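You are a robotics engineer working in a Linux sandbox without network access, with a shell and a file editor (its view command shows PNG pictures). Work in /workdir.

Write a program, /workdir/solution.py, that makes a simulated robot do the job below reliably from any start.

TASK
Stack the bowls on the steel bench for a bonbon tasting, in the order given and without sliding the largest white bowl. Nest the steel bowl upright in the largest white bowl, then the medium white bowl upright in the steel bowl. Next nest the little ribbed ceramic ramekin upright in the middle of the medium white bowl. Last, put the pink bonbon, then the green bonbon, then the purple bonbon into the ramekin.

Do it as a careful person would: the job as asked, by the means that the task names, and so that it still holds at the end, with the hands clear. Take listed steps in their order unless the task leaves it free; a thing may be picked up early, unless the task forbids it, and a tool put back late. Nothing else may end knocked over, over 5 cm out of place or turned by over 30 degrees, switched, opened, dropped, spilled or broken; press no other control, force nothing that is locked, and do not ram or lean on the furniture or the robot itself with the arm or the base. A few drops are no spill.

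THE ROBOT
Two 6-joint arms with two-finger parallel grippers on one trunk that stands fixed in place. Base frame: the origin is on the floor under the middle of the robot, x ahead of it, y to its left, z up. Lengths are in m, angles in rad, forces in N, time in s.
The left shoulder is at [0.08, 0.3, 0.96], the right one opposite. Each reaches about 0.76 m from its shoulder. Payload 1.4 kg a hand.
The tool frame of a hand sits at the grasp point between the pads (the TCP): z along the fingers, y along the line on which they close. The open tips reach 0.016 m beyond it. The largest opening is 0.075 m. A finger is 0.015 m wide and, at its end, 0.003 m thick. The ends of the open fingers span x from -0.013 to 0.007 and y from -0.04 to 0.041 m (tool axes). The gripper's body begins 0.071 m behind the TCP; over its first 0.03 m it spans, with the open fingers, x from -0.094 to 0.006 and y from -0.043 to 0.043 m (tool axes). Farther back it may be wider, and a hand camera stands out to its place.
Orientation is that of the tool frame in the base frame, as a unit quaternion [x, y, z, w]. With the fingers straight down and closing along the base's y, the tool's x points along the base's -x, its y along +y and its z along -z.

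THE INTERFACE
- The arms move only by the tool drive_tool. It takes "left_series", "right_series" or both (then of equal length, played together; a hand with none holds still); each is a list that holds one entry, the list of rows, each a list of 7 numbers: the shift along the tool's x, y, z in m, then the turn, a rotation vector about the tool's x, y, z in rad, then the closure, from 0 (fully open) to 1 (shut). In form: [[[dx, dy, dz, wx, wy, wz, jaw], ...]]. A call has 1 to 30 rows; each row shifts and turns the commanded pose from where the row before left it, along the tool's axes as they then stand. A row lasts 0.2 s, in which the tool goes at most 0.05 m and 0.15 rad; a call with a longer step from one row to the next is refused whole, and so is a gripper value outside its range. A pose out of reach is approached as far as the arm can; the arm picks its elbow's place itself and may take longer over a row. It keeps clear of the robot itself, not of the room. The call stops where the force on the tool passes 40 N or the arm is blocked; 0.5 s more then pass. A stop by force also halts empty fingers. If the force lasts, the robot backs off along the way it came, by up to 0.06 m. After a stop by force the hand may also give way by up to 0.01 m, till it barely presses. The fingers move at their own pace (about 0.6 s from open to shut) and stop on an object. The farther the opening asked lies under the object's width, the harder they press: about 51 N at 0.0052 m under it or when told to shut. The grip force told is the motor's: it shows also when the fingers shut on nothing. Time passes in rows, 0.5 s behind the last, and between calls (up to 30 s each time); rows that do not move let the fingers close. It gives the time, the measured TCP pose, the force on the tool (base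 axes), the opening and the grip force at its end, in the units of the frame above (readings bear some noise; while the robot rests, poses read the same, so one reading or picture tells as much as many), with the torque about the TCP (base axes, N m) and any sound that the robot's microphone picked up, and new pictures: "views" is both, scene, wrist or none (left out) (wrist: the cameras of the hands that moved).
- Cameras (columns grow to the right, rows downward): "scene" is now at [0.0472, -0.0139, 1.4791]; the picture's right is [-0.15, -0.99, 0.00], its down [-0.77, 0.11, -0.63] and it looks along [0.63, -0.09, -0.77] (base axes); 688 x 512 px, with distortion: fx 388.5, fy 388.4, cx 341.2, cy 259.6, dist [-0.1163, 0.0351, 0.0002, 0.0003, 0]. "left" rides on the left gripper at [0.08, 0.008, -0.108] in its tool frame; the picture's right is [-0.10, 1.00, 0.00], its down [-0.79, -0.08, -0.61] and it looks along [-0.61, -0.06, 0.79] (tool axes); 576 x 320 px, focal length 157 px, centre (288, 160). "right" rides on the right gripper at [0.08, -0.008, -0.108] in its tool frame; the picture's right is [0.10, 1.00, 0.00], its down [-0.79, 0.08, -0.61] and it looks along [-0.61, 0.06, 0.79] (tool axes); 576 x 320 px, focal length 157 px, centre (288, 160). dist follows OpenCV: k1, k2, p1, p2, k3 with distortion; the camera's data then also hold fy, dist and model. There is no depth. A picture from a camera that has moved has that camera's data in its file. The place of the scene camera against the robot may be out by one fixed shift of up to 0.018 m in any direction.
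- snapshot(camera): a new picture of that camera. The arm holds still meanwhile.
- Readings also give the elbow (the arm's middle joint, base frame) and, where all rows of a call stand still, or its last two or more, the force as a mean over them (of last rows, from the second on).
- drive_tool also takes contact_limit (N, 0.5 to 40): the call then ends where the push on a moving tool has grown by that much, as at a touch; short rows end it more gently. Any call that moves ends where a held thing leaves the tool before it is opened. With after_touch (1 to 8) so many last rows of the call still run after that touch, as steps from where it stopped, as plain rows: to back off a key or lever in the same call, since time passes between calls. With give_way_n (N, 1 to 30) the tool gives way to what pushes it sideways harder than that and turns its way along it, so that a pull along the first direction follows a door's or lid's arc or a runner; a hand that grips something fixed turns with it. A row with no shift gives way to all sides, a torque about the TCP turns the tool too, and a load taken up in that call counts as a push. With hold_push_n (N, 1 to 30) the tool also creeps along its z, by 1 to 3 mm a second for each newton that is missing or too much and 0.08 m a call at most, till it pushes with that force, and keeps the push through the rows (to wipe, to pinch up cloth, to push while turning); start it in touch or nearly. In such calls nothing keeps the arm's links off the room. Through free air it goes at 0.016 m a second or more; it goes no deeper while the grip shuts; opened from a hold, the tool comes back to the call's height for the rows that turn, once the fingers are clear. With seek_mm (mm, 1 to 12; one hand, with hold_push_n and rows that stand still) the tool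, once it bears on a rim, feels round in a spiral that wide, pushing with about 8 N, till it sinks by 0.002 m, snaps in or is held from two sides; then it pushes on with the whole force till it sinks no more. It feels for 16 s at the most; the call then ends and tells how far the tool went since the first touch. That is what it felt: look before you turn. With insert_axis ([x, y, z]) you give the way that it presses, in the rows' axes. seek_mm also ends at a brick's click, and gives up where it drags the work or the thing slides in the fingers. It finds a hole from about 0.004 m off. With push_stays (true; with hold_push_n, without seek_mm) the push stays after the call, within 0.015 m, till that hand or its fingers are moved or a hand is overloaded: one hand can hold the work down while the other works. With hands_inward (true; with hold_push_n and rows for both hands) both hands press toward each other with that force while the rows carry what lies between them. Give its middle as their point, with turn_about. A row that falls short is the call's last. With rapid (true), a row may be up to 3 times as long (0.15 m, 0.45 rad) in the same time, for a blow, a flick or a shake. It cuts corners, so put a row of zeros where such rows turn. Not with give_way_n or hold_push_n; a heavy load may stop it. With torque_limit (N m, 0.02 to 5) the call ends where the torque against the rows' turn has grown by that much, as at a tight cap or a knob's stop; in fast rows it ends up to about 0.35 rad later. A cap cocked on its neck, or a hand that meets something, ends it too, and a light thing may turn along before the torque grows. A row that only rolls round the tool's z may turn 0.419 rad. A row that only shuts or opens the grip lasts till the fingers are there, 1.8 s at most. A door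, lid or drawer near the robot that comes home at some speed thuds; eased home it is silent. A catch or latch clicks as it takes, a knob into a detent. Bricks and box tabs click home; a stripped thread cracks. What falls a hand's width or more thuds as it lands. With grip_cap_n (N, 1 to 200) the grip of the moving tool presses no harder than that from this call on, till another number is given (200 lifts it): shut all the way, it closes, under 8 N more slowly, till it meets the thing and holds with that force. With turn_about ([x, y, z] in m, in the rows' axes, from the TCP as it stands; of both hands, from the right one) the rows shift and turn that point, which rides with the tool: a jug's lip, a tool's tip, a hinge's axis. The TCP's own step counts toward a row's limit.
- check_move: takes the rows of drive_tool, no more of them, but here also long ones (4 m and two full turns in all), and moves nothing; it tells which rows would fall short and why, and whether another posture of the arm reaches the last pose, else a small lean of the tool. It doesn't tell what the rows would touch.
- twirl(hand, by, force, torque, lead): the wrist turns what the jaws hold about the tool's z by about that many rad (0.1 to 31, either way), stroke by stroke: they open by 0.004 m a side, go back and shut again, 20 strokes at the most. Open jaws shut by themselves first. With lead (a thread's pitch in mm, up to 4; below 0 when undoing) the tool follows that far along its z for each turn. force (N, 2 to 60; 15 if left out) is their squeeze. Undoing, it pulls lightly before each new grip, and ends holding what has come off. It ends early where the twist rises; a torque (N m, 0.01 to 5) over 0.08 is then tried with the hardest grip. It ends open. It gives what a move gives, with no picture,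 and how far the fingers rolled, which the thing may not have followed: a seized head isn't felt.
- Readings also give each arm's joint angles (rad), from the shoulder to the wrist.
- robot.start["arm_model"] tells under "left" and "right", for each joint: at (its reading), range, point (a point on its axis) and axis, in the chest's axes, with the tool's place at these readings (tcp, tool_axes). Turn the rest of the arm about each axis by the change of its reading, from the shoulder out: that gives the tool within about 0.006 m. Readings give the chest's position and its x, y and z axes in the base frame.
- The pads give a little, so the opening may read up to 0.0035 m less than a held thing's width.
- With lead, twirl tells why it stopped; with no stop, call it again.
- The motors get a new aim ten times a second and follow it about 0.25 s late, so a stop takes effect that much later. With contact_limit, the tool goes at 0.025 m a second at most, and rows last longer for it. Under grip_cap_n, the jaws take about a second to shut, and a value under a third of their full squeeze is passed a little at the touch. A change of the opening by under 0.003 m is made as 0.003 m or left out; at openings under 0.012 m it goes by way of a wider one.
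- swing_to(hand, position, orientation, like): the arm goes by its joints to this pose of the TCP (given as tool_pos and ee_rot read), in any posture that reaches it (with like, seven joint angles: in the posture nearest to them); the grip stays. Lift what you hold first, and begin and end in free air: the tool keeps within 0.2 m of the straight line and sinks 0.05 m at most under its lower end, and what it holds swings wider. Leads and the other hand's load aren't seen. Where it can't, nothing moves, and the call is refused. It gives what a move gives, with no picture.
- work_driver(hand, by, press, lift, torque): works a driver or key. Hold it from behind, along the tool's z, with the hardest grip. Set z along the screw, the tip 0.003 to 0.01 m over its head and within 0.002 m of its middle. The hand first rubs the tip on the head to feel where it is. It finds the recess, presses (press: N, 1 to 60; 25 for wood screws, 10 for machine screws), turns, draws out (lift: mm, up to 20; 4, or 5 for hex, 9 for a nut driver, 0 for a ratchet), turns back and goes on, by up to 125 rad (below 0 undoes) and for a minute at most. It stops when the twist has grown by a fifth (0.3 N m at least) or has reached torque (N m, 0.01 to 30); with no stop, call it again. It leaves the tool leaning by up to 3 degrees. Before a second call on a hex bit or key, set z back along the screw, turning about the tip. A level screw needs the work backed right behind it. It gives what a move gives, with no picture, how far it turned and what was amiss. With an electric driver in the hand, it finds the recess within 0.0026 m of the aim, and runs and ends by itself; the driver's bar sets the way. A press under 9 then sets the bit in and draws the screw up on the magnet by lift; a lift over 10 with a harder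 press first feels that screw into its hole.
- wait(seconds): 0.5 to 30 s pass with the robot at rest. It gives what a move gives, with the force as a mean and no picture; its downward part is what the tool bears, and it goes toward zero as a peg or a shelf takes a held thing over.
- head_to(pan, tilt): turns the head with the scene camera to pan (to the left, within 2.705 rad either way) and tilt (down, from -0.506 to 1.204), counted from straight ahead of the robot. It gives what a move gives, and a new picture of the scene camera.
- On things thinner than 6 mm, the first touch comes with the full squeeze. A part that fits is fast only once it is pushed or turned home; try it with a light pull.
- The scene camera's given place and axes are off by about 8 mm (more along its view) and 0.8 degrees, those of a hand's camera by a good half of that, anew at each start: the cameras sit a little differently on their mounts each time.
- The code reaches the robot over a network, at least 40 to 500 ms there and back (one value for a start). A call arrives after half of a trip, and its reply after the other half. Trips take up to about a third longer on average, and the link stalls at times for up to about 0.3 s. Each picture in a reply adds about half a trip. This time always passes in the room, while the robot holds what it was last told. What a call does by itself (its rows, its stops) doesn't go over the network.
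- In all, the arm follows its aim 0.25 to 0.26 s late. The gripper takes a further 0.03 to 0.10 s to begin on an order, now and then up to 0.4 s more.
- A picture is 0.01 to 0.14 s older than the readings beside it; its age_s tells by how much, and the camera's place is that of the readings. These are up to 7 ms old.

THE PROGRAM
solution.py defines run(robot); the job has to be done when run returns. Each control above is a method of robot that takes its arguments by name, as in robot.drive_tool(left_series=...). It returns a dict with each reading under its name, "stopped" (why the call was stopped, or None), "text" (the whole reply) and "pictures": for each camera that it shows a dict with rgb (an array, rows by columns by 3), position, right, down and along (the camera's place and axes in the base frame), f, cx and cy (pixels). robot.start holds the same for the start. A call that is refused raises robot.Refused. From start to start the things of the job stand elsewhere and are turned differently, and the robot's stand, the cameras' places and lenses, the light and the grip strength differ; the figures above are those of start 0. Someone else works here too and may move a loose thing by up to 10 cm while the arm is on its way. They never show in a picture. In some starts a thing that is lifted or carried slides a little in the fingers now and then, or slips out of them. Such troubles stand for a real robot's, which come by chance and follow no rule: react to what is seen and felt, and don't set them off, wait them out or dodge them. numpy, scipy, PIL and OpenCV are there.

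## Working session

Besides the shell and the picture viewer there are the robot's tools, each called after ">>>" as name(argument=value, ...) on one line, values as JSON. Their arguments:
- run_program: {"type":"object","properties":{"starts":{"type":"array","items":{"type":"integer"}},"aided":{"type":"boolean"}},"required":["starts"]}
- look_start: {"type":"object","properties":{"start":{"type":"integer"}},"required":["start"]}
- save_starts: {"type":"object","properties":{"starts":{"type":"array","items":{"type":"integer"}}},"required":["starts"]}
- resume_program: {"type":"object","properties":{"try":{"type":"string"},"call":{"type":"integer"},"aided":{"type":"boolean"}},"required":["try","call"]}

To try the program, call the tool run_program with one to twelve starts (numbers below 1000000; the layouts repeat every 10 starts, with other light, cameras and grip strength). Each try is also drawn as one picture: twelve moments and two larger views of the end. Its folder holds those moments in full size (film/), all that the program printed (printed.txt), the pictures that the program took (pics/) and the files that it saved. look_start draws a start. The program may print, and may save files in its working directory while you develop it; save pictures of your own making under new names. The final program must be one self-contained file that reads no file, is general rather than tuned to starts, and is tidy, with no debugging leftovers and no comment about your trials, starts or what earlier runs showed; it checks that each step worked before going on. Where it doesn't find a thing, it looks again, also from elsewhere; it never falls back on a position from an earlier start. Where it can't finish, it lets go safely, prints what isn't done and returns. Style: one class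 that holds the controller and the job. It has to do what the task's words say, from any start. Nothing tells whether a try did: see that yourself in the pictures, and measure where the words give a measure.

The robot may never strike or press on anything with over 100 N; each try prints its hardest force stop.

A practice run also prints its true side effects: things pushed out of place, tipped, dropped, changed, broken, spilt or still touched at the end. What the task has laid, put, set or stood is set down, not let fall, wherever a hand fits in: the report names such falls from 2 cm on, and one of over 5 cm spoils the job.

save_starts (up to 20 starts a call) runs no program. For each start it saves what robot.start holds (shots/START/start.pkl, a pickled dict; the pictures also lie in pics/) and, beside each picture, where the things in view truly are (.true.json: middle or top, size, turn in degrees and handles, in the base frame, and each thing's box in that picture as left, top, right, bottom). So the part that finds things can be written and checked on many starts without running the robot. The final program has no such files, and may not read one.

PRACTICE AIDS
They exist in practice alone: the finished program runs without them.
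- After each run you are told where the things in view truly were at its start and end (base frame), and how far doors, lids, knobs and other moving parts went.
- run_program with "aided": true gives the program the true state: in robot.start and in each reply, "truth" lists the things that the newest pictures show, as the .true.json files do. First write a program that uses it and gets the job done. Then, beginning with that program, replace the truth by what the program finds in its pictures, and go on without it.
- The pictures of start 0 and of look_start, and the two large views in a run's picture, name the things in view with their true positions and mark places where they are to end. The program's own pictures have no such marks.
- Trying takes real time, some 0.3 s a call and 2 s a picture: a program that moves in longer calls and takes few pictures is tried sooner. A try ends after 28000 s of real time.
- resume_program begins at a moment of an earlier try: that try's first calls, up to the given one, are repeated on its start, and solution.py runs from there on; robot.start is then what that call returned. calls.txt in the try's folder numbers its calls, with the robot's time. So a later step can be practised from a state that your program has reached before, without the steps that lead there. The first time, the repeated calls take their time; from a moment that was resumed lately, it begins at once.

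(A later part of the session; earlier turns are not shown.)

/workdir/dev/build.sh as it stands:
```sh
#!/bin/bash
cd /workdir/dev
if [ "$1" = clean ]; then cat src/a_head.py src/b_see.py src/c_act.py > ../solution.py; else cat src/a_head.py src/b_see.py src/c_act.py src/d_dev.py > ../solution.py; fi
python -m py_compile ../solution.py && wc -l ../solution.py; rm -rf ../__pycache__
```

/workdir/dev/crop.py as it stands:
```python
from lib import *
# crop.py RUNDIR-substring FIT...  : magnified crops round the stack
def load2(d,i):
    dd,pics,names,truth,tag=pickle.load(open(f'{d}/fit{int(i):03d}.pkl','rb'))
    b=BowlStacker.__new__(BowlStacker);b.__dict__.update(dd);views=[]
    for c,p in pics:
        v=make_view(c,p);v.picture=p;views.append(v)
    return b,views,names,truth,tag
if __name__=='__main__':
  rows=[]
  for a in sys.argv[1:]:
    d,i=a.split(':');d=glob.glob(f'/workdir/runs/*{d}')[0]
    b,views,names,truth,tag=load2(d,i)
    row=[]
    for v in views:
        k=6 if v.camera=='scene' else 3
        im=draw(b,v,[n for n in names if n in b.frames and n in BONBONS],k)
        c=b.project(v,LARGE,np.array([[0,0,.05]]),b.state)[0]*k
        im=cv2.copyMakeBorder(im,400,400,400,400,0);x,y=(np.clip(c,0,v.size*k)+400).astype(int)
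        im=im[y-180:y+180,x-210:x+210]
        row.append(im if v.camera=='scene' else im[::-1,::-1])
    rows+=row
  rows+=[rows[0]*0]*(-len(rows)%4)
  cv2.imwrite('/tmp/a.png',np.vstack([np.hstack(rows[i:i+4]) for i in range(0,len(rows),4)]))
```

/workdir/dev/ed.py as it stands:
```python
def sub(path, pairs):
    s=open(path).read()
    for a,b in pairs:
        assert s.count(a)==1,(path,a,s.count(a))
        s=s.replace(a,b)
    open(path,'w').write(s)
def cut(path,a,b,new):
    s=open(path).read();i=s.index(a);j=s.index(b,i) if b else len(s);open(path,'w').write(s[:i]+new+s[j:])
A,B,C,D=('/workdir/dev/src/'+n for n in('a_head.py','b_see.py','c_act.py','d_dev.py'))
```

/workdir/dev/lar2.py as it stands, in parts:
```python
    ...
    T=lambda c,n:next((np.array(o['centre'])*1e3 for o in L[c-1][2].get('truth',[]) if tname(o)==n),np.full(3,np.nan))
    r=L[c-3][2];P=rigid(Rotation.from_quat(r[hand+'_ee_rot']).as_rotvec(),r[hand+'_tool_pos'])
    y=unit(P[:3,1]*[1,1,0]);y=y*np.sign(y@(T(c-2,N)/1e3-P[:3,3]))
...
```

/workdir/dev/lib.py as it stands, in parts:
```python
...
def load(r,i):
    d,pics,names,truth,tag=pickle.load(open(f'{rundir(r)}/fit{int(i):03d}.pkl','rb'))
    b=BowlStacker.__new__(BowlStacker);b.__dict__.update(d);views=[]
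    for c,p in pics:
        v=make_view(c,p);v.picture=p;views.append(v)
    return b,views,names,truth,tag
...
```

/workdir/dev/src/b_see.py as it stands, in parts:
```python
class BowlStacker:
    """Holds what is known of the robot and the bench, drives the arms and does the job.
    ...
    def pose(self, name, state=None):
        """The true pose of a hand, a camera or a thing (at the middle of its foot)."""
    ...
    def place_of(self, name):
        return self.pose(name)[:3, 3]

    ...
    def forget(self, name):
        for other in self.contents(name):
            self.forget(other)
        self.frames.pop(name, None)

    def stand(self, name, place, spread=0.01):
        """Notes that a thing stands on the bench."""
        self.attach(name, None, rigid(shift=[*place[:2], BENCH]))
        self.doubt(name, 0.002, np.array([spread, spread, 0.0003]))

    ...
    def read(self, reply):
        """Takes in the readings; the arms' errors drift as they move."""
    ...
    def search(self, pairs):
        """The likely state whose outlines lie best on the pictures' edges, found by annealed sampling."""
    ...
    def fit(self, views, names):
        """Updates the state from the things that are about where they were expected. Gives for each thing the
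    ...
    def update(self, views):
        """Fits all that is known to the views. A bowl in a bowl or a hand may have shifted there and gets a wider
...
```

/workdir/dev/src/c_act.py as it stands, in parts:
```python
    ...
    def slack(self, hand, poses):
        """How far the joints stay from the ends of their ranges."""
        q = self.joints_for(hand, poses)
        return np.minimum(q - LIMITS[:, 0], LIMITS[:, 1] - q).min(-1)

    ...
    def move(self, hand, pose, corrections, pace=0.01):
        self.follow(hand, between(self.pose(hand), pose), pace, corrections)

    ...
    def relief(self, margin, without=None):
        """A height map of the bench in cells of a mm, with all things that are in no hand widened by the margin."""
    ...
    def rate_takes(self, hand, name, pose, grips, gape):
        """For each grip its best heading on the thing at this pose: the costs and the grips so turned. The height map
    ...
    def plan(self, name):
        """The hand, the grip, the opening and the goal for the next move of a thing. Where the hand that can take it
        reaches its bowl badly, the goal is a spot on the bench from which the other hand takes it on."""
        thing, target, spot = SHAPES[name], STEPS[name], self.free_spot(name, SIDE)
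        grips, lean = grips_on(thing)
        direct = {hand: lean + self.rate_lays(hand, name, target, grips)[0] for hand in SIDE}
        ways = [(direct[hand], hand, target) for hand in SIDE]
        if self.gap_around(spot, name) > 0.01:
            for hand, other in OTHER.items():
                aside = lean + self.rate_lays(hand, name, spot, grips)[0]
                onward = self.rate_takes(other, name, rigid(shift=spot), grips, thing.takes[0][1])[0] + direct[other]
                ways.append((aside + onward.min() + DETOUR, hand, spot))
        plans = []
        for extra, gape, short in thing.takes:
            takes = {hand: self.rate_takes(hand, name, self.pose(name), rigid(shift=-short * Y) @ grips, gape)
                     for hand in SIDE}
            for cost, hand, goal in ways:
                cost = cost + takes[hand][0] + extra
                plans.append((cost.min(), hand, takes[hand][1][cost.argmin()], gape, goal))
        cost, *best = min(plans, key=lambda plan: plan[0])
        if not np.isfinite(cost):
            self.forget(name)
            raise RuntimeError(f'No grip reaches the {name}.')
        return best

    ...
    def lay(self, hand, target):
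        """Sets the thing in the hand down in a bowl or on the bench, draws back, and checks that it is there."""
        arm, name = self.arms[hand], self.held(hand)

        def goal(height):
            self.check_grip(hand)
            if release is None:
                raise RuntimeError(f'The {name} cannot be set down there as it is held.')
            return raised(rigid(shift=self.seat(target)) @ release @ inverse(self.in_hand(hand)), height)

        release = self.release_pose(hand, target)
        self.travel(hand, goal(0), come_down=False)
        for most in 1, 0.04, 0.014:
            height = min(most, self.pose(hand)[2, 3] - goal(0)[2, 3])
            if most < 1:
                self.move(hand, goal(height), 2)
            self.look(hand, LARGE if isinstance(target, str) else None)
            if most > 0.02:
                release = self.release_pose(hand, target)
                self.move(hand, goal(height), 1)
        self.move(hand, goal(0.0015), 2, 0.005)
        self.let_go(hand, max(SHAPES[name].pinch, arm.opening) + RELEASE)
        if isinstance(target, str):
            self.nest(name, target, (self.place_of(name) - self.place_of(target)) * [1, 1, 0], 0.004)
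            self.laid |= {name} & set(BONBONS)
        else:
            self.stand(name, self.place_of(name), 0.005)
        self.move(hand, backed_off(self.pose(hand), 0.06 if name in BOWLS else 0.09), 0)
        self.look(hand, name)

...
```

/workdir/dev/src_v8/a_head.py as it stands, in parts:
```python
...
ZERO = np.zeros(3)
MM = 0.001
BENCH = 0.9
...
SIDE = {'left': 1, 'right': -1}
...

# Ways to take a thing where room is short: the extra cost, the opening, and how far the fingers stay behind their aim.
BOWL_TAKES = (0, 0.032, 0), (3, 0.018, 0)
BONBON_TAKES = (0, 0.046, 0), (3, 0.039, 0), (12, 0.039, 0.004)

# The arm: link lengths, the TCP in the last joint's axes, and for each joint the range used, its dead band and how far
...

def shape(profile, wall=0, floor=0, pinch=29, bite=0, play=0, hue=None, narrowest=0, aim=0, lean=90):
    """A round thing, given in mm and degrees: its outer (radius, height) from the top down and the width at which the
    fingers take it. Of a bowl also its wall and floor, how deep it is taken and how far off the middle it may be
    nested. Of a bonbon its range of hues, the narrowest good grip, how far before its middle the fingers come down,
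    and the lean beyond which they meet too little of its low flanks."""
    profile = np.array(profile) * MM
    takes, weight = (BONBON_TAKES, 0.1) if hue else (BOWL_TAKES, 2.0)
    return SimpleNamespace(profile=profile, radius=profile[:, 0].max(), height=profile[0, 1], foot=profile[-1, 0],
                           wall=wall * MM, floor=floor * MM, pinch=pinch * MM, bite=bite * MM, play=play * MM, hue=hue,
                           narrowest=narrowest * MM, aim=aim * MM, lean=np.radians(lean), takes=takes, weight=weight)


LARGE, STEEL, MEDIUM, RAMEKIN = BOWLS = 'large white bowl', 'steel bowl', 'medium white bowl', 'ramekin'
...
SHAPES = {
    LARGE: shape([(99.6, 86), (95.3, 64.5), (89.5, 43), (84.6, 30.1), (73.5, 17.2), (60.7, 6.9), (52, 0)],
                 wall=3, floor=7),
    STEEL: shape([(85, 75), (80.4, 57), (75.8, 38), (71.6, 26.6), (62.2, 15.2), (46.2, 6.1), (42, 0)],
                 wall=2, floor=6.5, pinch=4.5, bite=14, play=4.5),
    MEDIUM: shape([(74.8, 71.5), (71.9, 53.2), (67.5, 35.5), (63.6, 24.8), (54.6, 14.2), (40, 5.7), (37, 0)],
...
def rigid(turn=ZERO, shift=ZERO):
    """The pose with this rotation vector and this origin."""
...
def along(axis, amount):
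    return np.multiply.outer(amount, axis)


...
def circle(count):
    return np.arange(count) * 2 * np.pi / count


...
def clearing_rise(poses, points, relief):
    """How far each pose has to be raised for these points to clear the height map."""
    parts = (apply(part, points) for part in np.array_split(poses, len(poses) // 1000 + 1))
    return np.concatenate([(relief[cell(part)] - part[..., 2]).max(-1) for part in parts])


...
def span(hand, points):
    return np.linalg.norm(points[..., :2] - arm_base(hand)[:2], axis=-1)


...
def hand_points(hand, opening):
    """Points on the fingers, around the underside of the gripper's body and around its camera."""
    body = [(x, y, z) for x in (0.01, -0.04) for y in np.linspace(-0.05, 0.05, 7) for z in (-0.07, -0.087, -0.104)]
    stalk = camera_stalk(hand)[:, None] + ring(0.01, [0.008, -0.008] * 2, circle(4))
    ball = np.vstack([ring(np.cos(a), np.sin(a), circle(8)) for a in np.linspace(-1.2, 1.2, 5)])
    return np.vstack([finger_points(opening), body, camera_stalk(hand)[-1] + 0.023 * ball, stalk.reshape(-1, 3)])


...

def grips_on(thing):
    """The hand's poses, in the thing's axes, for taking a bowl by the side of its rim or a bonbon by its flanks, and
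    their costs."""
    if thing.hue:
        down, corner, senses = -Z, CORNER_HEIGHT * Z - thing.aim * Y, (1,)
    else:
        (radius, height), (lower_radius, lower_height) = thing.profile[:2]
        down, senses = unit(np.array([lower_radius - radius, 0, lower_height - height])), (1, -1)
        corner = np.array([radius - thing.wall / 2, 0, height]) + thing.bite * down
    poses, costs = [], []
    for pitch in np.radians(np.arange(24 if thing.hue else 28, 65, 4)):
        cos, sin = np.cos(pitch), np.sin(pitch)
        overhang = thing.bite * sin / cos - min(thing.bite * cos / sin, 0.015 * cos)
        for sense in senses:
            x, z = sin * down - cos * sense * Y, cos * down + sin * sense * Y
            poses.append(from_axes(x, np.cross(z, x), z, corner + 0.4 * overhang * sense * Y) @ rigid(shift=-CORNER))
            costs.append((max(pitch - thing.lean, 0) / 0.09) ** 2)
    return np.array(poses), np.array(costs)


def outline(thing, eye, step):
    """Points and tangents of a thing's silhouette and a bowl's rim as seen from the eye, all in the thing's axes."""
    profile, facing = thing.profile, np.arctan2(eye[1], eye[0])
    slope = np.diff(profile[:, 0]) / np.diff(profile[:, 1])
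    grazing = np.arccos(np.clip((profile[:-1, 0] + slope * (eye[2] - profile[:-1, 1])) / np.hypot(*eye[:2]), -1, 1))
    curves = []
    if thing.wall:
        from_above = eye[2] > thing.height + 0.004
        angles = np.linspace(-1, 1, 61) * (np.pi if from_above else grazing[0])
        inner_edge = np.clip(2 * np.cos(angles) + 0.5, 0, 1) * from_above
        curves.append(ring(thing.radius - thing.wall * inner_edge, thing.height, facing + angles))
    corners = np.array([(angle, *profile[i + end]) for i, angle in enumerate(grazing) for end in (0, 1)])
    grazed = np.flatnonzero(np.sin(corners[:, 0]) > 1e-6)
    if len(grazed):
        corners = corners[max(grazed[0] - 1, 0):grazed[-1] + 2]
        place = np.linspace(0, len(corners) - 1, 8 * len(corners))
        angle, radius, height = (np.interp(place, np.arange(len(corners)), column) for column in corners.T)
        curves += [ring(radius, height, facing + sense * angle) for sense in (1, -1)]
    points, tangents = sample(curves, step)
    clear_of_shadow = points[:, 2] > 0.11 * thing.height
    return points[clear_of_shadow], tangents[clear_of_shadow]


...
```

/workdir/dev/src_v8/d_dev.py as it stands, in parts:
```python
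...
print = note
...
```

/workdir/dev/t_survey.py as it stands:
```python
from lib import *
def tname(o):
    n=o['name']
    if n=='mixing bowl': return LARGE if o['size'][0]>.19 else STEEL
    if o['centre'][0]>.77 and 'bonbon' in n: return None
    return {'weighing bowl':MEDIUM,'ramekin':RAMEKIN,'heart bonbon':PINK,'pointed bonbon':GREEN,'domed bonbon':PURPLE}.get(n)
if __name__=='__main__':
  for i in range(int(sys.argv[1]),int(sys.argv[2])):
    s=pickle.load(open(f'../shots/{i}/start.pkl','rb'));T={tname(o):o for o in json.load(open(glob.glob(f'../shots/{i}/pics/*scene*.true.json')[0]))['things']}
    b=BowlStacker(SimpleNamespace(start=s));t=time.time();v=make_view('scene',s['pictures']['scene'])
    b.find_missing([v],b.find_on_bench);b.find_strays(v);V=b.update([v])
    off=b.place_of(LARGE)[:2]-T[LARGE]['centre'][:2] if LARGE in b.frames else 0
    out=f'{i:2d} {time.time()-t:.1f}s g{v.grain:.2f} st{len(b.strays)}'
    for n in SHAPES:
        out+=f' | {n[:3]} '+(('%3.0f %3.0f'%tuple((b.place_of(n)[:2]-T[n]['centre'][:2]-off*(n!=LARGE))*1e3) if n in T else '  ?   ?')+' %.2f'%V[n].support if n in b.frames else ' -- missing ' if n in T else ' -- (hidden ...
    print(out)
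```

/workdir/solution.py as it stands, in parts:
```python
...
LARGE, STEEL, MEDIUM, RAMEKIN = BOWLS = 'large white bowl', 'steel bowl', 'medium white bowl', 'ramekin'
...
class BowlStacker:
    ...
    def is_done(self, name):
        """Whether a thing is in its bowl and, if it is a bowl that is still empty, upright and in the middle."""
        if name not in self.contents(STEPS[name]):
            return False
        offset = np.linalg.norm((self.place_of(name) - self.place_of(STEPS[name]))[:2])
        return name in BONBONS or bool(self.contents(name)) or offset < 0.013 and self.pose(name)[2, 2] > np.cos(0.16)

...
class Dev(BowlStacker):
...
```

```bash
cd /workdir/dev; cat > t57.py <<'EOF'
from crop import *
b,views,names,truth,tag=load2(glob.glob('/workdir/runs/041_start57')[0],'29');b.update(views)
src=open('src/a_head.py').read();src=src[src.index('def grips_on'):src.index('def outline')].replace('np.arange(24 if thing.hue else 28, 65, 4)','np.arange(56,75,2)');exec(src)
rel=b.relief(0.003)
for bite in 13,10,7:
    SHAPES[RAMEKIN].bite=bite*MM
    grips,lean=grips_on(SHAPES[RAMEKIN])
    P=b.pose(RAMEKIN)@rigid(along(Z,circle(72)))@grips[:,None]
    s=b.slack('left',P);i=s.argmax(1);Q=P[np.arange(len(P)),i]
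    print(bite,'pitch',np.degrees(np.arccos(-grips[1::2,2,2])).round(),'\n slack',s.max(1)[1::2],'\n rise',clearing_rise(Q,hand_points('left',.032),rel)[1::2]*1e3, '\n z',Q[1::2,2,3]*1e3)
EOF
python t57.py
```

```text
13 pitch [56. 58. 60. 62. 64. 66. 68. 70. 72. 74.] 
 slack [-0.44 -0.38 -0.1   0.05  0.15  0.23  0.29  0.35  0.39  0.43] 
 rise [-5.25 -4.2  -3.99  1.3   6.55 11.76 16.91 22.   27.02 32.25] 
 z [944.68 944.38 944.06 943.74 943.4  943.04 942.68 942.3  941.91 941.51]
10 pitch [56. 58. 60. 62. 64. 66. 68. 70. 72. 74.] 
 slack [-0.43 -0.38 -0.08  0.06  0.16  0.24  0.31  0.37  0.42  0.46] 
 rise [-8.24 -7.2  -6.13 -1.7   3.55  8.76 13.91 19.   24.02 29.25] 
 z [947.68 947.38 947.06 946.73 946.39 946.04 945.67 945.3  944.91 944.51]
7 pitch [56. 58. 60. 62. 64. 66. 68. 70. 72. 74.] 
 slack [-0.43 -0.38 -0.07  0.07  0.18  0.26  0.33  0.39  0.44  0.49] 
 rise [-11.24 -10.19  -9.13  -4.69   0.56   5.76  10.91  16.    21.02  26.25] 
 z [950.67 950.37 950.06 949.73 949.39 949.04 948.67 948.3  947.91 947.51]
```

```bash
cd /workdir/dev; cat > e28.py <<'EOF'
from ed import *
sub(A,[('''# Ways to take a thing where room is short: the extra cost, the opening, and how far the fingers stay behind their aim.
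BOWL_TAKES = (0, 0.032, 0), (3, 0.018, 0)
BONBON_TAKES = (0, 0.046, 0), (3, 0.039, 0), (12, 0.039, 0.004)
''','''# Ways to take a thing where room is short: the extra cost, the opening, and where the fingers stop short of their aim.
BOWL_TAKES = (0, 0.032, ZERO), (3, 0.018, ZERO), (4, 0.032, 0.005 * Z)
BONBON_TAKES = (0, 0.046, ZERO), (3, 0.039, ZERO), (12, 0.039, -0.004 * Y)
'''),
('aim=0, lean=90):','aim=0, lean=64):'),
('''degrees: its outer (radius, height) from the top down and the width at which the
    fingers take it. Of a bowl also its wall and floor, how deep it is taken and how far off the middle it may be
    nested. Of a bonbon its range of hues, the narrowest good grip, how far before its middle the fingers come down,
    and the lean beyond which they meet too little of its low flanks."""''',
'''degrees: its outer (radius, height) from the top down, the width at which the
    fingers take it and the lean beyond which they meet too little of it. Of a bowl also its wall and floor, how deep
    it is taken and how far off the middle it may be nested. Of a bonbon its range of hues, the narrowest good grip and
    how far before its middle the fingers come down."""'''),
('np.radians(np.arange(24 if thing.hue else 28, 65, 4))','np.radians(np.arange(24, 65, 4) if thing.hue else np.arange(28, 73, 4))')])
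sub(C,[('''self.rate_takes(hand, name, self.pose(name), rigid(shift=-short * Y) @ grips, gape)
                     for hand in SIDE}''','''self.rate_takes(hand, name, self.pose(name), rigid(shift=short) @ grips, gape)
                     for hand in SIDE}'''),
('''draws back, and checks that it is there."""
        arm, name''','''draws back, and checks that it is there.
        Over the large bowl the fingers stay a little higher, so that they do not nudge its rim as they open."""
        arm, name'''),
('self.move(hand, goal(0.0015), 2, 0.005)','self.move(hand, goal(0.006 if target is LARGE else 0.0015), 2, 0.005)')])
EOF
cp -r src src_v9a; python e28.py; ./build.sh; cat > t57.py <<'EOF'
from crop import *
b,views,names,truth,tag=load2(glob.glob('/workdir/runs/041_start57')[0],'29');b.update(views)
p=b.place_of(RAMEKIN)
for dx in 0,4,8,12,16,-10:
    b.stand(RAMEKIN,p+dx*MM*X)
    try: h,g,gape,goal=b.plan(RAMEKIN);print(dx,h,np.degrees(np.arccos(-g[2,2])).round(),g[:3,3]*1e3,gape,goal)
    except RuntimeError as e: print(dx,e)
EOF
python t57.py; cat > moved.py <<'EOF'
from crop import *
from t_survey import tname
# things that jumped on the bench between two calls
for f in sorted(glob.glob('/workdir/runs/0[234]*/log.pkl')):
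    try: L=pickle.load(open(f,'rb'))
    except Exception: continue
    last={}
    for c,e in enumerate(L):
        if len(e)!=3 or not isinstance(e[2],dict): continue
        for o in e[2].get('truth',[]) or []:
            n=tname(o)
            if not n: continue
            p=np.array(o['centre']); r=e[2]
            near=min([np.linalg.norm(np.array(r[h+'_tool_pos'])-p) for h in SIDE if h+'_tool_pos' in r],default=0)
            if n in last and last[n][2] and abs(p[2]-last[n][0][2])<.002 and np.linalg.norm(p-last[n][0])>.02 and abs(p[2]-BENCH-SHAPES[n].height/2)<.003:
                print(f[14:26],c,n[:6],last[n][0][:2],'->',p[:2],'span %.3f -> %.3f'%tuple(min(span(h,q) for h in SIDE) for q in (last[n][0],p)))
            last[n]=(p,c,(last[n][2] if n in last else True) and not(n in last and abs(p[2]-last[n][0][2])>.004))
EOF
python moved.py | head -50
```

```text
1587 ../solution.py
0 left 64.0 [ -9.24 -41.93  48.41] 0.032 medium white bowl
4 left 64.0 [ -9.24 -41.93  48.41] 0.032 medium white bowl
8 No grip reaches the ramekin.
12 No grip reaches the ramekin.
16 No grip reaches the ramekin.
-10 left 60.0 [-10.59 -41.72  44.08] 0.032 medium white bowl
020_start22/ 12 purple [0.53 0.07] -> [0.58 0.06] span 0.520 -> 0.575
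020_start29/ 97 medium [0.64 0.11] -> [0.71 0.08] span 0.610 -> 0.686
025_start28/ 11 pink b [ 0.56 -0.25] -> [ 0.6  -0.28] span 0.504 -> 0.538
025_start28/ 12 pink b [ 0.6  -0.28] -> [ 0.62 -0.31] span 0.538 -> 0.562
026_start22/ 282 purple [0.53 0.07] -> [ 0.56 -0.  ] span 0.520 -> 0.579
026_start23/ 11 pink b [ 0.6  -0.26] -> [ 0.66 -0.25] span 0.542 -> 0.599
026_start23/ 13 pink b [ 0.66 -0.25] -> [ 0.68 -0.24] span 0.600 -> 0.623
028_start27/ 11 pink b [ 0.57 -0.2 ] -> [ 0.61 -0.24] span 0.526 -> 0.559
028_start27/ 82 pink b [ 0.61 -0.24] -> [ 0.59 -0.24] span 0.556 -> 0.532
029_start10/ 141 pink b [ 0.54 -0.2 ] -> [ 0.58 -0.16] span 0.495 -> 0.537
029_start12/ 224 purple [0.53 0.07] -> [0.59 0.09] span 0.520 -> 0.576
029_start19/ 138 purple [0.52 0.08] -> [0.54 0.13] span 0.507 -> 0.508
030_start20/ 45 pink b [ 0.55 -0.19] -> [ 0.57 -0.18] span 0.504 -> 0.529
030_start21/ 320 purple [0.65 0.12] -> [0.67 0.12] span 0.614 -> 0.638
030_start22/ 11 pink b [ 0.52 -0.29] -> [ 0.55 -0.34] span 0.455 -> 0.490
030_start28/ 102 green  [0.57 0.35] -> [0.61 0.27] span 0.510 -> 0.548
032_start11/ 48 purple [0.63 0.13] -> [0.6  0.14] span 0.591 -> 0.565
032_start18/ 12 purple [0.6  0.17] -> [0.61 0.12] span 0.554 -> 0.584
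032_start18/ 14 purple [0.62 0.11] -> [0.63 0.08] span 0.591 -> 0.609
033_start18/ 12 purple [0.6  0.17] -> [0.62 0.22] span 0.554 -> 0.571
034_start35/ 242 green  [0.55 0.32] -> [0.57 0.27] span 0.485 -> 0.510
034_start39/ 230 green  [0.63 0.22] -> [0.67 0.3 ] span 0.580 -> 0.605
036_start38/ 649 steel  [ 0.72 -0.33] -> [ 0.79 -0.36] span 0.663 -> 0.728
040_start47/ 234 green  [0.59 0.37] -> [0.58 0.31] span 0.532 -> 0.520
040_start48/ 240 green  [0.57 0.35] -> [0.63 0.35] span 0.510 -> 0.573
041_start54/ 279 green  [0.53 0.07] -> [0.55 0.01] span 0.519 -> 0.569
041_start59/ 276 purple [0.52 0.08] -> [0.6  0.06] span 0.507 -> 0.592
```

```bash
cd /workdir/dev; cat > reach.py <<'EOF'
from crop import *
import re
out=[];seen=set()
grips,_=grips_on(SHAPES[RAMEKIN]);pit=np.degrees(np.arccos(-grips[:,2,2])).round()
for d in sorted(glob.glob('/workdir/runs/0[34]*_start*'))[::-1]:
    s=d.split('start')[1]
    if s in seen or not os.path.exists(d+'/dev.txt'): continue
    t=open(d+'/dev.txt').read()
    m=re.search(r'TAKE left ramekin.*?fit(\d+)',t,re.S)
    i=int(m[1]) if m else 29 if s=='57' else None
    if i is None or not os.path.exists(f'{d}/fit{i:03d}.pkl'): continue
    try:
        dd,pics,names,truth,tag=pickle.load(open(f'{d}/fit{i:03d}.pkl','rb'));b=BowlStacker.__new__(BowlStacker);b.__dict__.update(dd)
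        if s=='57': off=np.array([.75,.42,0])*0+np.r_[(b.place_of(MEDIUM)-truth[MEDIUM]['centre'])[:2],0]+[.006,0,0]
        else: off=np.r_[(b.place_of(RAMEKIN)-truth[RAMEKIN]['centre'])[:2],0]
    except Exception as e: continue
    seen.add(s);res=[]
    for p,up in (60,0),(64,.005):
        G=rigid(along(Z,circle(72)))@(rigid(shift=up*Z)@grips[pit==p])[:,None]
        res.append(max([dx for dx in range(-30,50) if (b.slack('left',rigid(shift=np.array([.74+dx*MM,.437,BENCH])+off)@G)>0).any()],default=-99))
    out.append((int(s),*res))
out=np.array(sorted(out));print(out.T);print(out[:,1:].mean(0),out[:,1:].std(0))
EOF
python reach.py
```

```text
[[30 31 32 33 34 35 36 37 38 39 40 41 42 43 44 45 46 47 48 49 50 51 52 53 54 55 56 57 58 59]
 [13  8 25 14  5 11 23 10 49 16  8 12 29  4  0 12 22  6 22 12 11 10 17  7  9 18 23  6 20 16]
 [24 20 37 26 16 22 34 22 49 27 20 23 41 16 12 24 33 18 33 24 23 22 29 19 20 30 34 17 32 29]]
[14.6  25.87] [9.37 8.06]
```

```bash
cd /workdir/dev; cat > reach2.py <<'EOF'
from t_survey import *
s=pickle.load(open('../shots/0/start.pkl','rb'));b=BowlStacker(SimpleNamespace(start=s))
for n in list(SHAPES)[1:]:
    g,lean=grips_on(SHAPES[n]);out=''
    for x in np.arange(.66,.86,.01):
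        b.stand(n,np.array([x,.3,.9]))
        c=np.array([lean+e+b.rate_takes('left',n,b.pose(n),rigid(shift=sh)@g,gp)[0] for e,gp,sh in SHAPES[n].takes]).min(0)
        if not np.isfinite(c.min()): break
        out+=' %.2f:%.0f'%(x-.06,np.degrees(np.arccos(-g[c.argmin(),2,2])))
    b.forget(n);print(n,out)
EOF
python reach2.py
```

```text
steel bowl  0.60:53 0.61:53 0.62:61 0.63:61 0.64:61 0.65:65 0.66:65 0.67:65 0.68:65 0.69:65 0.70:65 0.71:65 0.72:65 0.73:65 0.74:69 0.75:73
medium white bowl  0.60:60 0.61:60 0.62:60 0.63:64 0.64:64 0.65:64 0.66:64 0.67:64 0.68:64 0.69:64 0.70:64 0.71:64 0.72:64 0.73:68 0.74:72
ramekin  0.60:60 0.61:60 0.62:60 0.63:60 0.64:60 0.65:60 0.66:60 0.67:60 0.68:60 0.69:60 0.70:60 0.71:64
pink bonbon  0.60:48 0.61:48 0.62:48 0.63:48 0.64:48 0.65:48 0.66:48
green bonbon  0.60:44 0.61:44 0.62:44 0.63:44 0.64:44 0.65:48 0.66:48
purple bonbon  0.60:36 0.61:40 0.62:40 0.63:44 0.64:44 0.65:48 0.66:48
```

```bash
cd /workdir/dev; cat > src/x_steel.py <<'EOF'

def _steps_left(s):
    if not hasattr(s, 'far') and RAMEKIN in s.frames: s.far = s.place_of(RAMEKIN)[0] > 0.725
    return [n for n in (BOWLS[1:] if getattr(s, 'far', False) else [STEEL]) if not s.is_done(n)]
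Dev.steps_left = _steps_left
EOF
./build.sh; cat src/x_steel.py >> ../solution.py
```

```text
1587 ../solution.py
```

>>> run_program(starts=[57,51,52,59,50,53,56,58], aided=true)

```text
start 57: the program ran to its end; ended at 236 s after 143 calls; force stops 0; side effects: none; picture: runs/042_start57/film.png
truly, at the start (base frame, m): mixing bowl middle [0.707, -0.208, 0.938], turned -89.0 degrees; mixing bowl middle [0.69, -0.01, 0.943], turned 0.0 degrees; weighing bowl middle [0.722, 0.205, 0.935], turned -177.0 degrees; ramekin middle [0.74, 0.437, 0.923], turned -65.0 degrees; heart bonbon middle [0.575, -0.195, 0.907], turned 100.0 degrees; pointed bonbon middle [0.588, 0.367, 0.912], turned 32.0 degrees; domed bonbon middle [0.565, 0.123, 0.909], turned -16.0 degrees; round bonbon middle [0.65, 0.53, 0.91], turned 0.0 degrees
truly, at the end (base frame, m): mixing bowl middle [0.688, -0.01, 0.945], turned -76.0 degrees; mixing bowl middle [0.689, -0.01, 0.943], turned 0.0 degrees; weighing bowl middle [0.684, -0.008, 0.949], turned 167.0 degrees; ramekin middle [0.684, -0.008, 0.944], turned -102.0 degrees; heart bonbon middle [0.575, -0.195, 0.907], turned 100.0 degrees; pointed bonbon middle [0.588, 0.367, 0.912], turned 32.0 degrees; domed bonbon middle [0.565, 0.123, 0.909], turned -16.0 degrees

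start 51: the program ran to its end; ended at 73 s after 54 calls; force stops 0; side effects: none; picture: runs/042_start51/film.png
truly, at the start (base frame, m): mixing bowl middle [0.711, -0.399, 0.938], turned -163.0 degrees; mixing bowl middle [0.69, -0.06, 0.943], turned 0.0 degrees; weighing bowl middle [0.746, 0.182, 0.935], turned 87.0 degrees; ramekin middle [0.657, 0.369, 0.923], turned -126.0 degrees; heart bonbon middle [0.59, -0.182, 0.907], turned 0.0 degrees; pointed bonbon middle [0.566, 0.141, 0.912], turned -48.0 degrees; domed bonbon middle [0.627, 0.132, 0.909], turned 29.0 degrees; round bonbon middle [0.65, 0.48, 0.91], turned 0.0 degrees
truly, at the end (base frame, m): mixing bowl middle [0.691, -0.063, 0.945], turned -140.0 degrees; mixing bowl middle [0.69, -0.06, 0.943], turned 0.0 degrees; weighing bowl middle [0.746, 0.182, 0.935], turned 87.0 degrees; ramekin middle [0.657, 0.369, 0.923], turned -126.0 degrees; heart bonbon middle [0.59, -0.182, 0.907], turned 0.0 degrees; pointed bonbon middle [0.566, 0.141, 0.912], turned -48.0 degrees; domed bonbon middle [0.627, 0.132, 0.909], turned 29.0 degrees; round bonbon middle [0.65, 0.48, 0.91], turned 0.0 degrees

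start 52: the program ran to its end; ended at 76 s after 51 calls; force stops 0; side effects: none; picture: runs/042_start52/film.png
truly, at the start (base frame, m): mixing bowl middle [0.687, -0.357, 0.938], turned 92.0 degrees; mixing bowl middle [0.64, -0.06, 0.943], turned 0.0 degrees; weighing bowl middle [0.685, 0.137, 0.935], turned -83.0 degrees; ramekin middle [0.565, 0.283, 0.923], turned 87.0 degrees; pointed bonbon middle [0.516, 0.179, 0.912], turned 179.0 degrees; domed bonbon middle [0.527, 0.072, 0.909], turned 162.0 degrees; round bonbon middle [0.6, 0.48, 0.91], turned 0.0 degrees; domed bonbon middle [0.829, 0.385, 0.913], turned -100.0 degrees; open gift box middle [0.84, 0.23, 0.916], turned -90.0 degrees
truly, at the end (base frame, m): mixing bowl middle [0.645, -0.057, 0.945], turned 122.0 degrees; mixing bowl middle [0.64, -0.06, 0.943], turned 0.0 degrees; weighing bowl middle [0.685, 0.137, 0.935], turned -83.0 degrees; ramekin middle [0.565, 0.283, 0.923], turned 87.0 degrees; heart bonbon middle [0.515, -0.287, 0.907], turned -93.0 degrees; pointed bonbon middle [0.516, 0.179, 0.912], turned 179.0 degrees; domed bonbon middle [0.527, 0.072, 0.909], turned 162.0 degrees; round bonbon middle [0.6, 0.48, 0.91], turned 0.0 degrees

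start 59: the program ran to its end; ended at 70 s after 55 calls; force stops 0; side effects: none; picture: runs/042_start59/film.png
truly, at the start (base frame, m): mixing bowl middle [0.648, -0.429, 0.938], turned -72.0 degrees; mixing bowl middle [0.64, -0.11, 0.943], turned 0.0 degrees; weighing bowl middle [0.64, 0.11, 0.935], turned 0.0 degrees; ramekin middle [0.567, 0.324, 0.923], turned 75.0 degrees; heart bonbon middle [0.524, -0.238, 0.907], turned 177.0 degrees; pointed bonbon middle [0.634, 0.218, 0.912], turned -79.0 degrees; domed bonbon middle [0.517, 0.081, 0.909], turned -146.0 degrees; round bonbon middle [0.6, 0.43, 0.91], turned 0.0 degrees; domed bonbon middle [0.829, 0.335, 0.913], turned -100.0 degrees; domed bonbon middle [0.828, 0.397, 0.913], turned -105.0 degrees
truly, at the end (base frame, m): mixing bowl middle [0.64, -0.112, 0.945], turned -45.0 degrees; mixing bowl middle [0.639, -0.11, 0.943], turned 0.0 degrees; weighing bowl middle [0.64, 0.11, 0.935], turned 0.0 degrees; ramekin middle [0.567, 0.324, 0.923], turned 75.0 degrees; heart bonbon middle [0.524, -0.238, 0.907], turned 177.0 degrees; pointed bonbon middle [0.634, 0.218, 0.912], turned -79.0 degrees; domed bonbon middle [0.517, 0.081, 0.909], turned -146.0 degrees; round bonbon middle [0.6, 0.43, 0.91], turned 0.0 degrees

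start 50: the program ran to its end; ended at 85 s after 55 calls; force stops 0; side effects: none; picture: runs/042_start50/film.png
truly, at the start (base frame, m): mixing bowl middle [0.594, -0.348, 0.938], turned 139.0 degrees; mixing bowl middle [0.581, -0.038, 0.943], turned -171.0 degrees; weighing bowl middle [0.64, 0.16, 0.935], turned 0.0 degrees; ramekin middle [0.61, 0.351, 0.923], turned 132.0 degrees; heart bonbon middle [0.544, -0.197, 0.907], turned -180.0 degrees; pointed bonbon middle [0.531, 0.236, 0.912], turned -146.0 degrees; domed bonbon middle [0.517, 0.135, 0.909], turned -129.0 degrees; round bonbon middle [0.6, 0.48, 0.91], turned 0.0 degrees; domed bonbon middle [0.829, 0.385, 0.913], turned -100.0 degrees; open gift box middle [0.84, 0.23, 0.916], turned -90.0 degrees
truly, at the end (base frame, m): mixing bowl middle [0.583, -0.04, 0.945], turned 173.0 degrees; mixing bowl middle [0.58, -0.038, 0.943], turned -171.0 degrees; weighing bowl middle [0.64, 0.16, 0.935], turned 0.0 degrees; ramekin middle [0.61, 0.351, 0.923], turned 132.0 degrees; heart bonbon middle [0.544, -0.197, 0.907], turned -180.0 degrees; pointed bonbon middle [0.531, 0.236, 0.912], turned -146.0 degrees; domed bonbon middle [0.517, 0.135, 0.909], turned -129.0 degrees; round bonbon middle [0.6, 0.48, 0.91], turned 0.0 degrees

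start 53: the program ran to its end; ended at 78 s after 57 calls; force stops 0; side effects: none; picture: runs/042_start53/film.png
truly, at the start (base frame, m): mixing bowl middle [0.675, -0.392, 0.938], turned 83.0 degrees; mixing bowl middle [0.584, -0.062, 0.943], turned 102.0 degrees; weighing bowl middle [0.64, 0.16, 0.935], turned 0.0 degrees; ramekin middle [0.587, 0.397, 0.923], turned -20.0 degrees; heart bonbon middle [0.601, -0.262, 0.907], turned 163.0 degrees; pointed bonbon middle [0.599, 0.286, 0.912], turned 10.0 degrees; domed bonbon middle [0.518, 0.139, 0.909], turned 81.0 degrees; round bonbon middle [0.6, 0.48, 0.91], turned 0.0 degrees; domed bonbon middle [0.829, 0.385, 0.913], turned -100.0 degrees
truly, at the end (base frame, m): mixing bowl middle [0.589, -0.059, 0.945], turned 119.0 degrees; mixing bowl middle [0.584, -0.062, 0.943], turned 102.0 degrees; weighing bowl middle [0.64, 0.16, 0.935], turned 0.0 degrees; ramekin middle [0.587, 0.397, 0.923], turned -20.0 degrees; heart bonbon middle [0.601, -0.262, 0.907], turned 163.0 degrees; pointed bonbon middle [0.599, 0.286, 0.912], turned 10.0 degrees; domed bonbon middle [0.518, 0.139, 0.909], turned 81.0 degrees; round bonbon middle [0.6, 0.48, 0.91], turned 0.0 degrees

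start 56: the program ran to its end; ended at 73 s after 56 calls; force stops 0; side effects: none; picture: runs/042_start56/film.png
truly, at the start (base frame, m): mixing bowl middle [0.677, -0.273, 0.938], turned -109.0 degrees; mixing bowl middle [0.64, -0.01, 0.943], turned 0.0 degrees; weighing bowl middle [0.67, 0.207, 0.935], turned 66.0 degrees; ramekin middle [0.61, 0.399, 0.923], turned 179.0 degrees; heart bonbon middle [0.633, -0.135, 0.907], turned 0.0 degrees; pointed bonbon middle [0.513, 0.17, 0.912], turned 179.0 degrees; domed bonbon middle [0.525, 0.124, 0.909], turned -177.0 degrees; round bonbon middle [0.6, 0.53, 0.91], turned 0.0 degrees; open gift box middle [0.84, 0.28, 0.916], turned -90.0 degrees
truly, at the end (base frame, m): mixing bowl middle [0.643, -0.012, 0.945], turned -87.0 degrees; mixing bowl middle [0.64, -0.01, 0.943], turned 0.0 degrees; weighing bowl middle [0.67, 0.207, 0.935], turned 66.0 degrees; ramekin middle [0.61, 0.399, 0.923], turned 179.0 degrees; heart bonbon middle [0.633, -0.135, 0.907], turned 0.0 degrees; pointed bonbon middle [0.513, 0.17, 0.912], turned 179.0 degrees; domed bonbon middle [0.525, 0.124, 0.909], turned -177.0 degrees; round bonbon middle [0.6, 0.53, 0.91], turned 0.0 degrees

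start 58: the program ran to its end; ended at 79 s after 56 calls; force stops 0; side effects: none; picture: runs/042_start58/film.png
truly, at the start (base frame, m): mixing bowl middle [0.722, -0.327, 0.938], turned -11.0 degrees; mixing bowl middle [0.647, -0.088, 0.943], turned 173.0 degrees; weighing bowl middle [0.713, 0.152, 0.935], turned -87.0 degrees; ramekin middle [0.682, 0.343, 0.923], turned 148.0 degrees; heart bonbon middle [0.562, -0.251, 0.907], turned -98.0 degrees; pointed bonbon middle [0.568, 0.348, 0.912], turned -4.0 degrees; domed bonbon middle [0.598, 0.166, 0.909], turned -124.0 degrees; round bonbon middle [0.65, 0.48, 0.91], turned 0.0 degrees
truly, at the end (base frame, m): mixing bowl middle [0.649, -0.091, 0.945], turned 4.0 degrees; mixing bowl middle [0.645, -0.088, 0.943], turned 172.0 degrees; weighing bowl middle [0.713, 0.152, 0.935], turned -87.0 degrees; ramekin middle [0.682, 0.343, 0.923], turned 148.0 degrees; heart bonbon middle [0.562, -0.251, 0.907], turned -98.0 degrees; pointed bonbon middle [0.568, 0.348, 0.912], turned -4.0 degrees; domed bonbon middle [0.598, 0.166, 0.909], turned -124.0 degrees; round bonbon middle [0.65, 0.48, 0.91], turned 0.0 degrees
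```

```bash
cd /workdir/runs; for s in 51 53; do echo == $s; grep -B16 -A3 "does not hold" 041_start$s/dev.txt | cut -c1-215; done; cat 041_start5[056]/printed.txt | head -20; grep -h "is not seen;" 041_*/dev.txt
```

```text
== 51
[310   390s]     move r to [577.3  49.0 945.0] miss [0.8 1.6 0.1] 0.4deg lean 0 calls 2 bias [-4  1 -5  2 -5 -1]
[312   390s]   fit48 lar 96/81 ste 91/- gre -/100 pur 100/100 | gre err [-0.7  0.3 -0.5] tilt 0/0 rel [-99.0 123.0 -31.0] lar [686.0 -61.0]
[315   395s]     move r to [582.4  53.6 921.8] miss [-0.8 -1.0  1.1] 0.2deg lean 0 calls 3 bias [ -3  16 -29  15  -4  -2]
[316   396s]     move r to [582.4  53.6 910.8] miss [0.2 0.6 4.0] 0.1deg lean 0 calls 1 bias [ -3  14 -15   4  -4  -3]
[317   397s]     ease, moved [0.2 0.3 0.3] bias [ -2.8  26.5 -22.3  27.2  -2.9  -2.3]
[317   397s]     touch -0.6 -> -0.1
[319   397s]   fit49 lar 93/75 ste 94/- med 81/- gre -/100 pur 100/100 | gre err [-0.8  0.2 -0.4] tilt 0/0 rel [-99.0 123.0 -31.0] lar [686.0 -61.0]
[319   397s]     CLOSED IN along 0.8 side -0.8 up -0.3
[331   410s]     jaws r 30.5 -> 28.9 F 1.7 moved [-0.1  0.3 -0.1]
[332   411s]     ease, moved [ 1.1 -0.1  0.7] bias [ -2.8  16.5 -28.7  15.0  -4.1  -2.1]
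[333   412s]     PINCHED True 28.9 F 1.4
[335   415s]     move r to [585.3  54.4 933.8] miss [ 0.7 -0.2 -1.8] 0.1deg lean 1 calls 2 bias [ -2   9 -22   9  -3  -2]
[337   415s]   fit50 lar 96/88 ste 100/- med 75/- gre -/100 pur 100/0x | gre err [-2.2 -0.3  0.7] tilt 1/1 rel [-97.0 123.0 -15.0] lar [686.0 -61.0]
[337   415s] LAY right green bonbon ramekin
[337   415s]   release cost 28.0 at [12.0 -9.0 29.9] tilt 14
[338   420s]     move r to [686.1 -72.3 994.8] miss [ 1.3 -0.4 -8.3] 0.6deg lean 1 calls 1 bias [ -1   4 -26  15  -1   0]
The right hand does not hold the green bonbon.
[342   424s] GO ON
[347   430s]     ease, moved [-0.2 -0.9  2.4] bias [ -0.3   2.1 -13.0   7.4  -0.4   0.1]
[348   431s]     jaws r 33.6 -> 33.7 F 0.0 moved [-0.3  0.9 -0.4]
== 53
[283   396s]     jaws l 35.4 -> 39.6 F 1.3 moved [-0.1 -0.0  0.1]
[284   398s]     ease, moved [-1.4 -0.7  0.5] bias [ 3.3  1.0  0.1  0.7 -3.8  4.5]
[294   409s]     jaws l 31.8 -> 30.2 F 1.7 moved [-1.2 -0.5 -0.0]
[295   410s]     ease, moved [-0.6 -0.6  0.2] bias [ 3.3  1.0  0.1  0.7 -3.8  4.5]
[299   415s]     jaws l 30.7 -> 29.2 F 2.0 moved [-0.4 -0.5  0.0]
[300   416s]     ease, moved [-0.5 -1.0  0.5] bias [ 3.3  1.0  0.1  0.7 -3.8  4.5]
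[306   423s]     jaws l 28.6 -> 29.2 F 4.5 moved [-1.4 -0.7 -0.5]
[307   424s]     ease, moved [-0.9 -1.7  0.6] bias [ 3.3  1.0  0.1  0.7 -3.8  4.5]
[317   436s]     jaws l 26.8 -> 25.6 F 2.1 moved [-1.4  0.1  0.2]
[318   437s]     ease, moved [-1.8 -1.6  0.8] bias [ 3.3  1.0  0.1  0.7 -3.8  4.5]
[319   438s]     PINCHED True 25.6 F 1.9
[321   441s]     move l to [507.7 141.1 936.8] miss [-1.4  0.1 -1.8] 0.4deg lean 0 calls 2 bias [ 2  0 -6  0 -5  2]
[323   441s]   fit48 lar 96/- ste 79/- med 89/- ram 91/- pin 100/- gre 100/- pur -/100 | pur err [-0.1 -1.8 -1.4] tilt 0/1 rel [-76.0 202.0 -17.0] lar [582.0 -64.0]
[323   441s] LAY left purple bonbon ramekin
[323   441s]   release cost 8.8 at [-15.0   0.0  18.3] tilt 21
[324   446s]     move l to [563.6 -53.5 986.1] miss [-0.9 -0.5 -0.3] 0.6deg lean 0 calls 1 bias [  2   7 -21  10   0   4]
The left hand does not hold the purple bonbon.
[328   450s] GO ON
[333   456s]     ease, moved [ 0.5  0.4 -0.8] bias [  1.2   3.6 -10.3   4.9   0.1   2.1]
[334   457s]     jaws l 30.2 -> 30.2 F 0.1 moved [0.0 0.2 0.3]
```

```bash
cd /workdir/dev; cat > loss.py <<'EOF'
from crop import *
from t_survey import tname
d,n,h,a,b_=sys.argv[1:6]
L=pickle.load(open(f'/workdir/runs/{d}/log.pkl','rb'))
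for c in range(int(a),int(b_)+1):
    k,kw,r=L[c-1];o=next((o for o in r.get('truth',[]) if (tname(o) or '')[:3]==n),{})
    print(c,k,r.get('time'),r.get(h+'_tool_pos'),r.get(h+'_opening'),r.get(h+'_gripper_force'),o.get('centre'),o.get('tilt'),r.get('stopped'))
EOF
python loss.py 041_start51 gre right 333 349; python loss.py 041_start53 pur left 319 335
```

```text
333 wait 412.4 [0.5904, 0.0497, 0.9073] 0.0289 1.4 [0.588, 0.061, 0.912] 0 None
334 drive_tool 413.6 [0.5908, 0.0492, 0.9238] 0.0289 1.2 [0.588, 0.061, 0.928] 1 None
335 drive_tool 414.6 [0.5911, 0.0495, 0.9234] 0.0289 1.0 [0.589, 0.062, 0.928] 1 None
336 snapshot None None None None [0.589, 0.062, 0.928] 1 None
337 snapshot None None None None [0.589, 0.062, 0.928] 1 None
338 drive_tool 419.7 [0.6951, -0.0841, 0.9783] 0.0316 0.1 [0.69, -0.069, 0.941] 0 None
339 wait 420.8 [0.6947, -0.0835, 0.9771] 0.0286 0.2 [0.69, -0.069, 0.941] 0 None
340 wait 421.9 [0.695, -0.0853, 0.9773] 0.0286 0.1 [0.69, -0.069, 0.941] 0 None
341 wait 423.0 [0.6951, -0.0853, 0.9774] 0.0286 0.0 [0.69, -0.069, 0.941] 0 None
342 wait 424.1 [0.6953, -0.0852, 0.9776] 0.0286 0.1 [0.69, -0.069, 0.941] 0 None
343 wait 425.2 [0.6958, -0.0861, 0.9778] 0.0286 0.0 [0.69, -0.069, 0.941] 0 None
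344 wait 426.4 [0.6952, -0.0851, 0.9771] 0.0316 0.0 [0.69, -0.069, 0.941] 0 None
345 wait 427.4 [0.6958, -0.0859, 0.9797] 0.0286 0.1 [0.69, -0.069, 0.941] 0 None
346 wait 428.6 [0.6964, -0.0852, 0.9838] 0.0286 0.0 [0.69, -0.069, 0.941] 0 None
347 drive_tool 430.1 [0.6962, -0.0861, 0.9862] 0.0286 0.0 [0.69, -0.069, 0.941] 0 None
348 drive_tool 430.9 [0.6959, -0.0852, 0.9858] 0.0337 0.0 [0.69, -0.069, 0.941] 0 None
349 drive_tool 432.9 [0.6847, -0.0888, 1.0219] 0.0337 0.0 [0.69, -0.069, 0.941] 0 None
319 wait 438.3 [0.5108, 0.135, 0.9143] 0.0256 1.9 [0.508, 0.138, 0.91] 1 None
320 drive_tool 439.6 [0.5085, 0.1348, 0.9305] 0.0256 1.9 [0.505, 0.138, 0.926] 1 None
321 drive_tool 440.6 [0.5092, 0.1352, 0.9305] 0.0256 1.2 [0.506, 0.138, 0.926] 1 None
322 snapshot None None None None [0.506, 0.138, 0.926] 1 None
323 snapshot None None None None [0.506, 0.138, 0.926] 1 None
324 drive_tool 445.5 [0.569, -0.0526, 0.9808] 0.0252 0.0 [0.575, -0.07, 0.939] 1 None
325 wait 446.7 [0.569, -0.0527, 0.9803] 0.0252 0.2 [0.574, -0.07, 0.938] 0 None
326 wait 447.9 [0.569, -0.0528, 0.9803] 0.0252 0.1 [0.574, -0.07, 0.938] 0 None
327 wait 449.1 [0.569, -0.0527, 0.9804] 0.0252 0.0 [0.574, -0.07, 0.938] 0 None
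328 wait 450.3 [0.569, -0.0528, 0.9804] 0.0252 0.1 [0.574, -0.07, 0.938] 0 None
329 wait 451.5 [0.569, -0.0528, 0.9803] 0.0252 0.0 [0.574, -0.07, 0.938] 0 None
330 wait 452.6 [0.569, -0.0529, 0.9802] 0.0252 0.0 [0.574, -0.07, 0.938] 0 None
331 wait 453.8 [0.5689, -0.0529, 0.9802] 0.0252 0.0 [0.574, -0.07, 0.938] 0 None
332 wait 455.0 [0.5689, -0.0529, 0.9801] 0.0252 0.0 [0.574, -0.07, 0.938] 0 None
333 drive_tool 456.1 [0.5694, -0.0525, 0.9793] 0.0252 0.0 [0.574, -0.07, 0.938] 0 None
334 drive_tool 457.0 [0.5694, -0.0523, 0.9796] 0.0302 0.1 [0.574, -0.07, 0.938] 0 None
335 drive_tool 459.1 [0.5623, -0.0447, 1.0184] 0.0302 0.0 [0.574, -0.07, 0.938] 0 None
```

```bash
cd /workdir/dev; cat > carry2.py <<'EOF'
from crop import *
from t_survey import tname
import re
rows=[]
for d in sorted(sum([glob.glob(f'/workdir/runs/{int(r):03d}_start*') for r in sys.argv[1:]],[])):
    try: lines=open(d+'/dev.txt').read().split('\n'); L=pickle.load(open(d+'/log.pkl','rb'))
    except Exception: continue
    hand=name=None;num=lambda l:int(l[1:].split()[0])
    for i,l in enumerate(lines):
        m=re.search(r'TAKE (\w+) (\w+ \w+) pitch (\d+)',l)
        if m: hand,name,pitch=m.groups()
        if 'PINCHED True' in l:
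            c0=num(l);j=next((j for j in range(i+1,len(lines)) if re.search('let go, moved|does not hold|left the tool|DROP|GO ON',lines[j])),len(lines)-1)
            c1=max(num(x) for x in lines[i:j+1] if x.startswith('['))
            F=[(r[hand+'_gripper_force'],r[hand+'_opening']*1e3) for k,kw,r in L[c0-1:c1] if hand+'_gripper_force' in r]
            lay=next((x for x in lines[i:j] if 'LAY' in x),'')
            nl=sum(1 for k,kw,r in L[c0-1:num(lay)] if hand+'_gripper_force' in r) if lay else len(F)
            res='ok  ' if 'let go' in lines[j] else 'SLIP' if 'left the tool' in lines[j] else 'LOST' if 'not hold' in lines[j] else 'othr'
            rows.append((name[:3],F[nl-1][0],f"{d[14:17]}:{d.split('start')[1]:>2} {name[:3]} {hand[0]}{pitch} {res} o{F[0][1]:.1f} "+' '.join('%.1f'%f for f,o in F[:nl])+' | '+' '.join('%.1f'%f for f,o in F[nl:nl+7])+(' bench' if '[' in lay[12:] else '')))
for n in 'pin','gre','pur':
    R=sorted(r for r in rows if r[0]==n);print(n,len(R),'F after lift, quartiles',np.percentile([r[1] for r in R],[10,25,50,75,90]))
    for k,r in enumerate(R):
        if k<9 or 'ok  ' not in r[2]: print('  ',k,r[2])
EOF
python carry2.py 034 035 036 037 038 041 2>&1 | cut -c1-150
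```

```text
Traceback (most recent call last):
  File "/workdir/dev/carry2.py", line 15, in <module>
    F=[(r[hand+'_gripper_force'],r[hand+'_opening']*1e3) for k,kw,r in L[c0-1:c1] if hand+'_gripper_force' in r]
                                                                                     ~~~~^~~~~~~~~~~~~~~~~
TypeError: unsupported operand type(s) for +: 'NoneType' and 'str'
```

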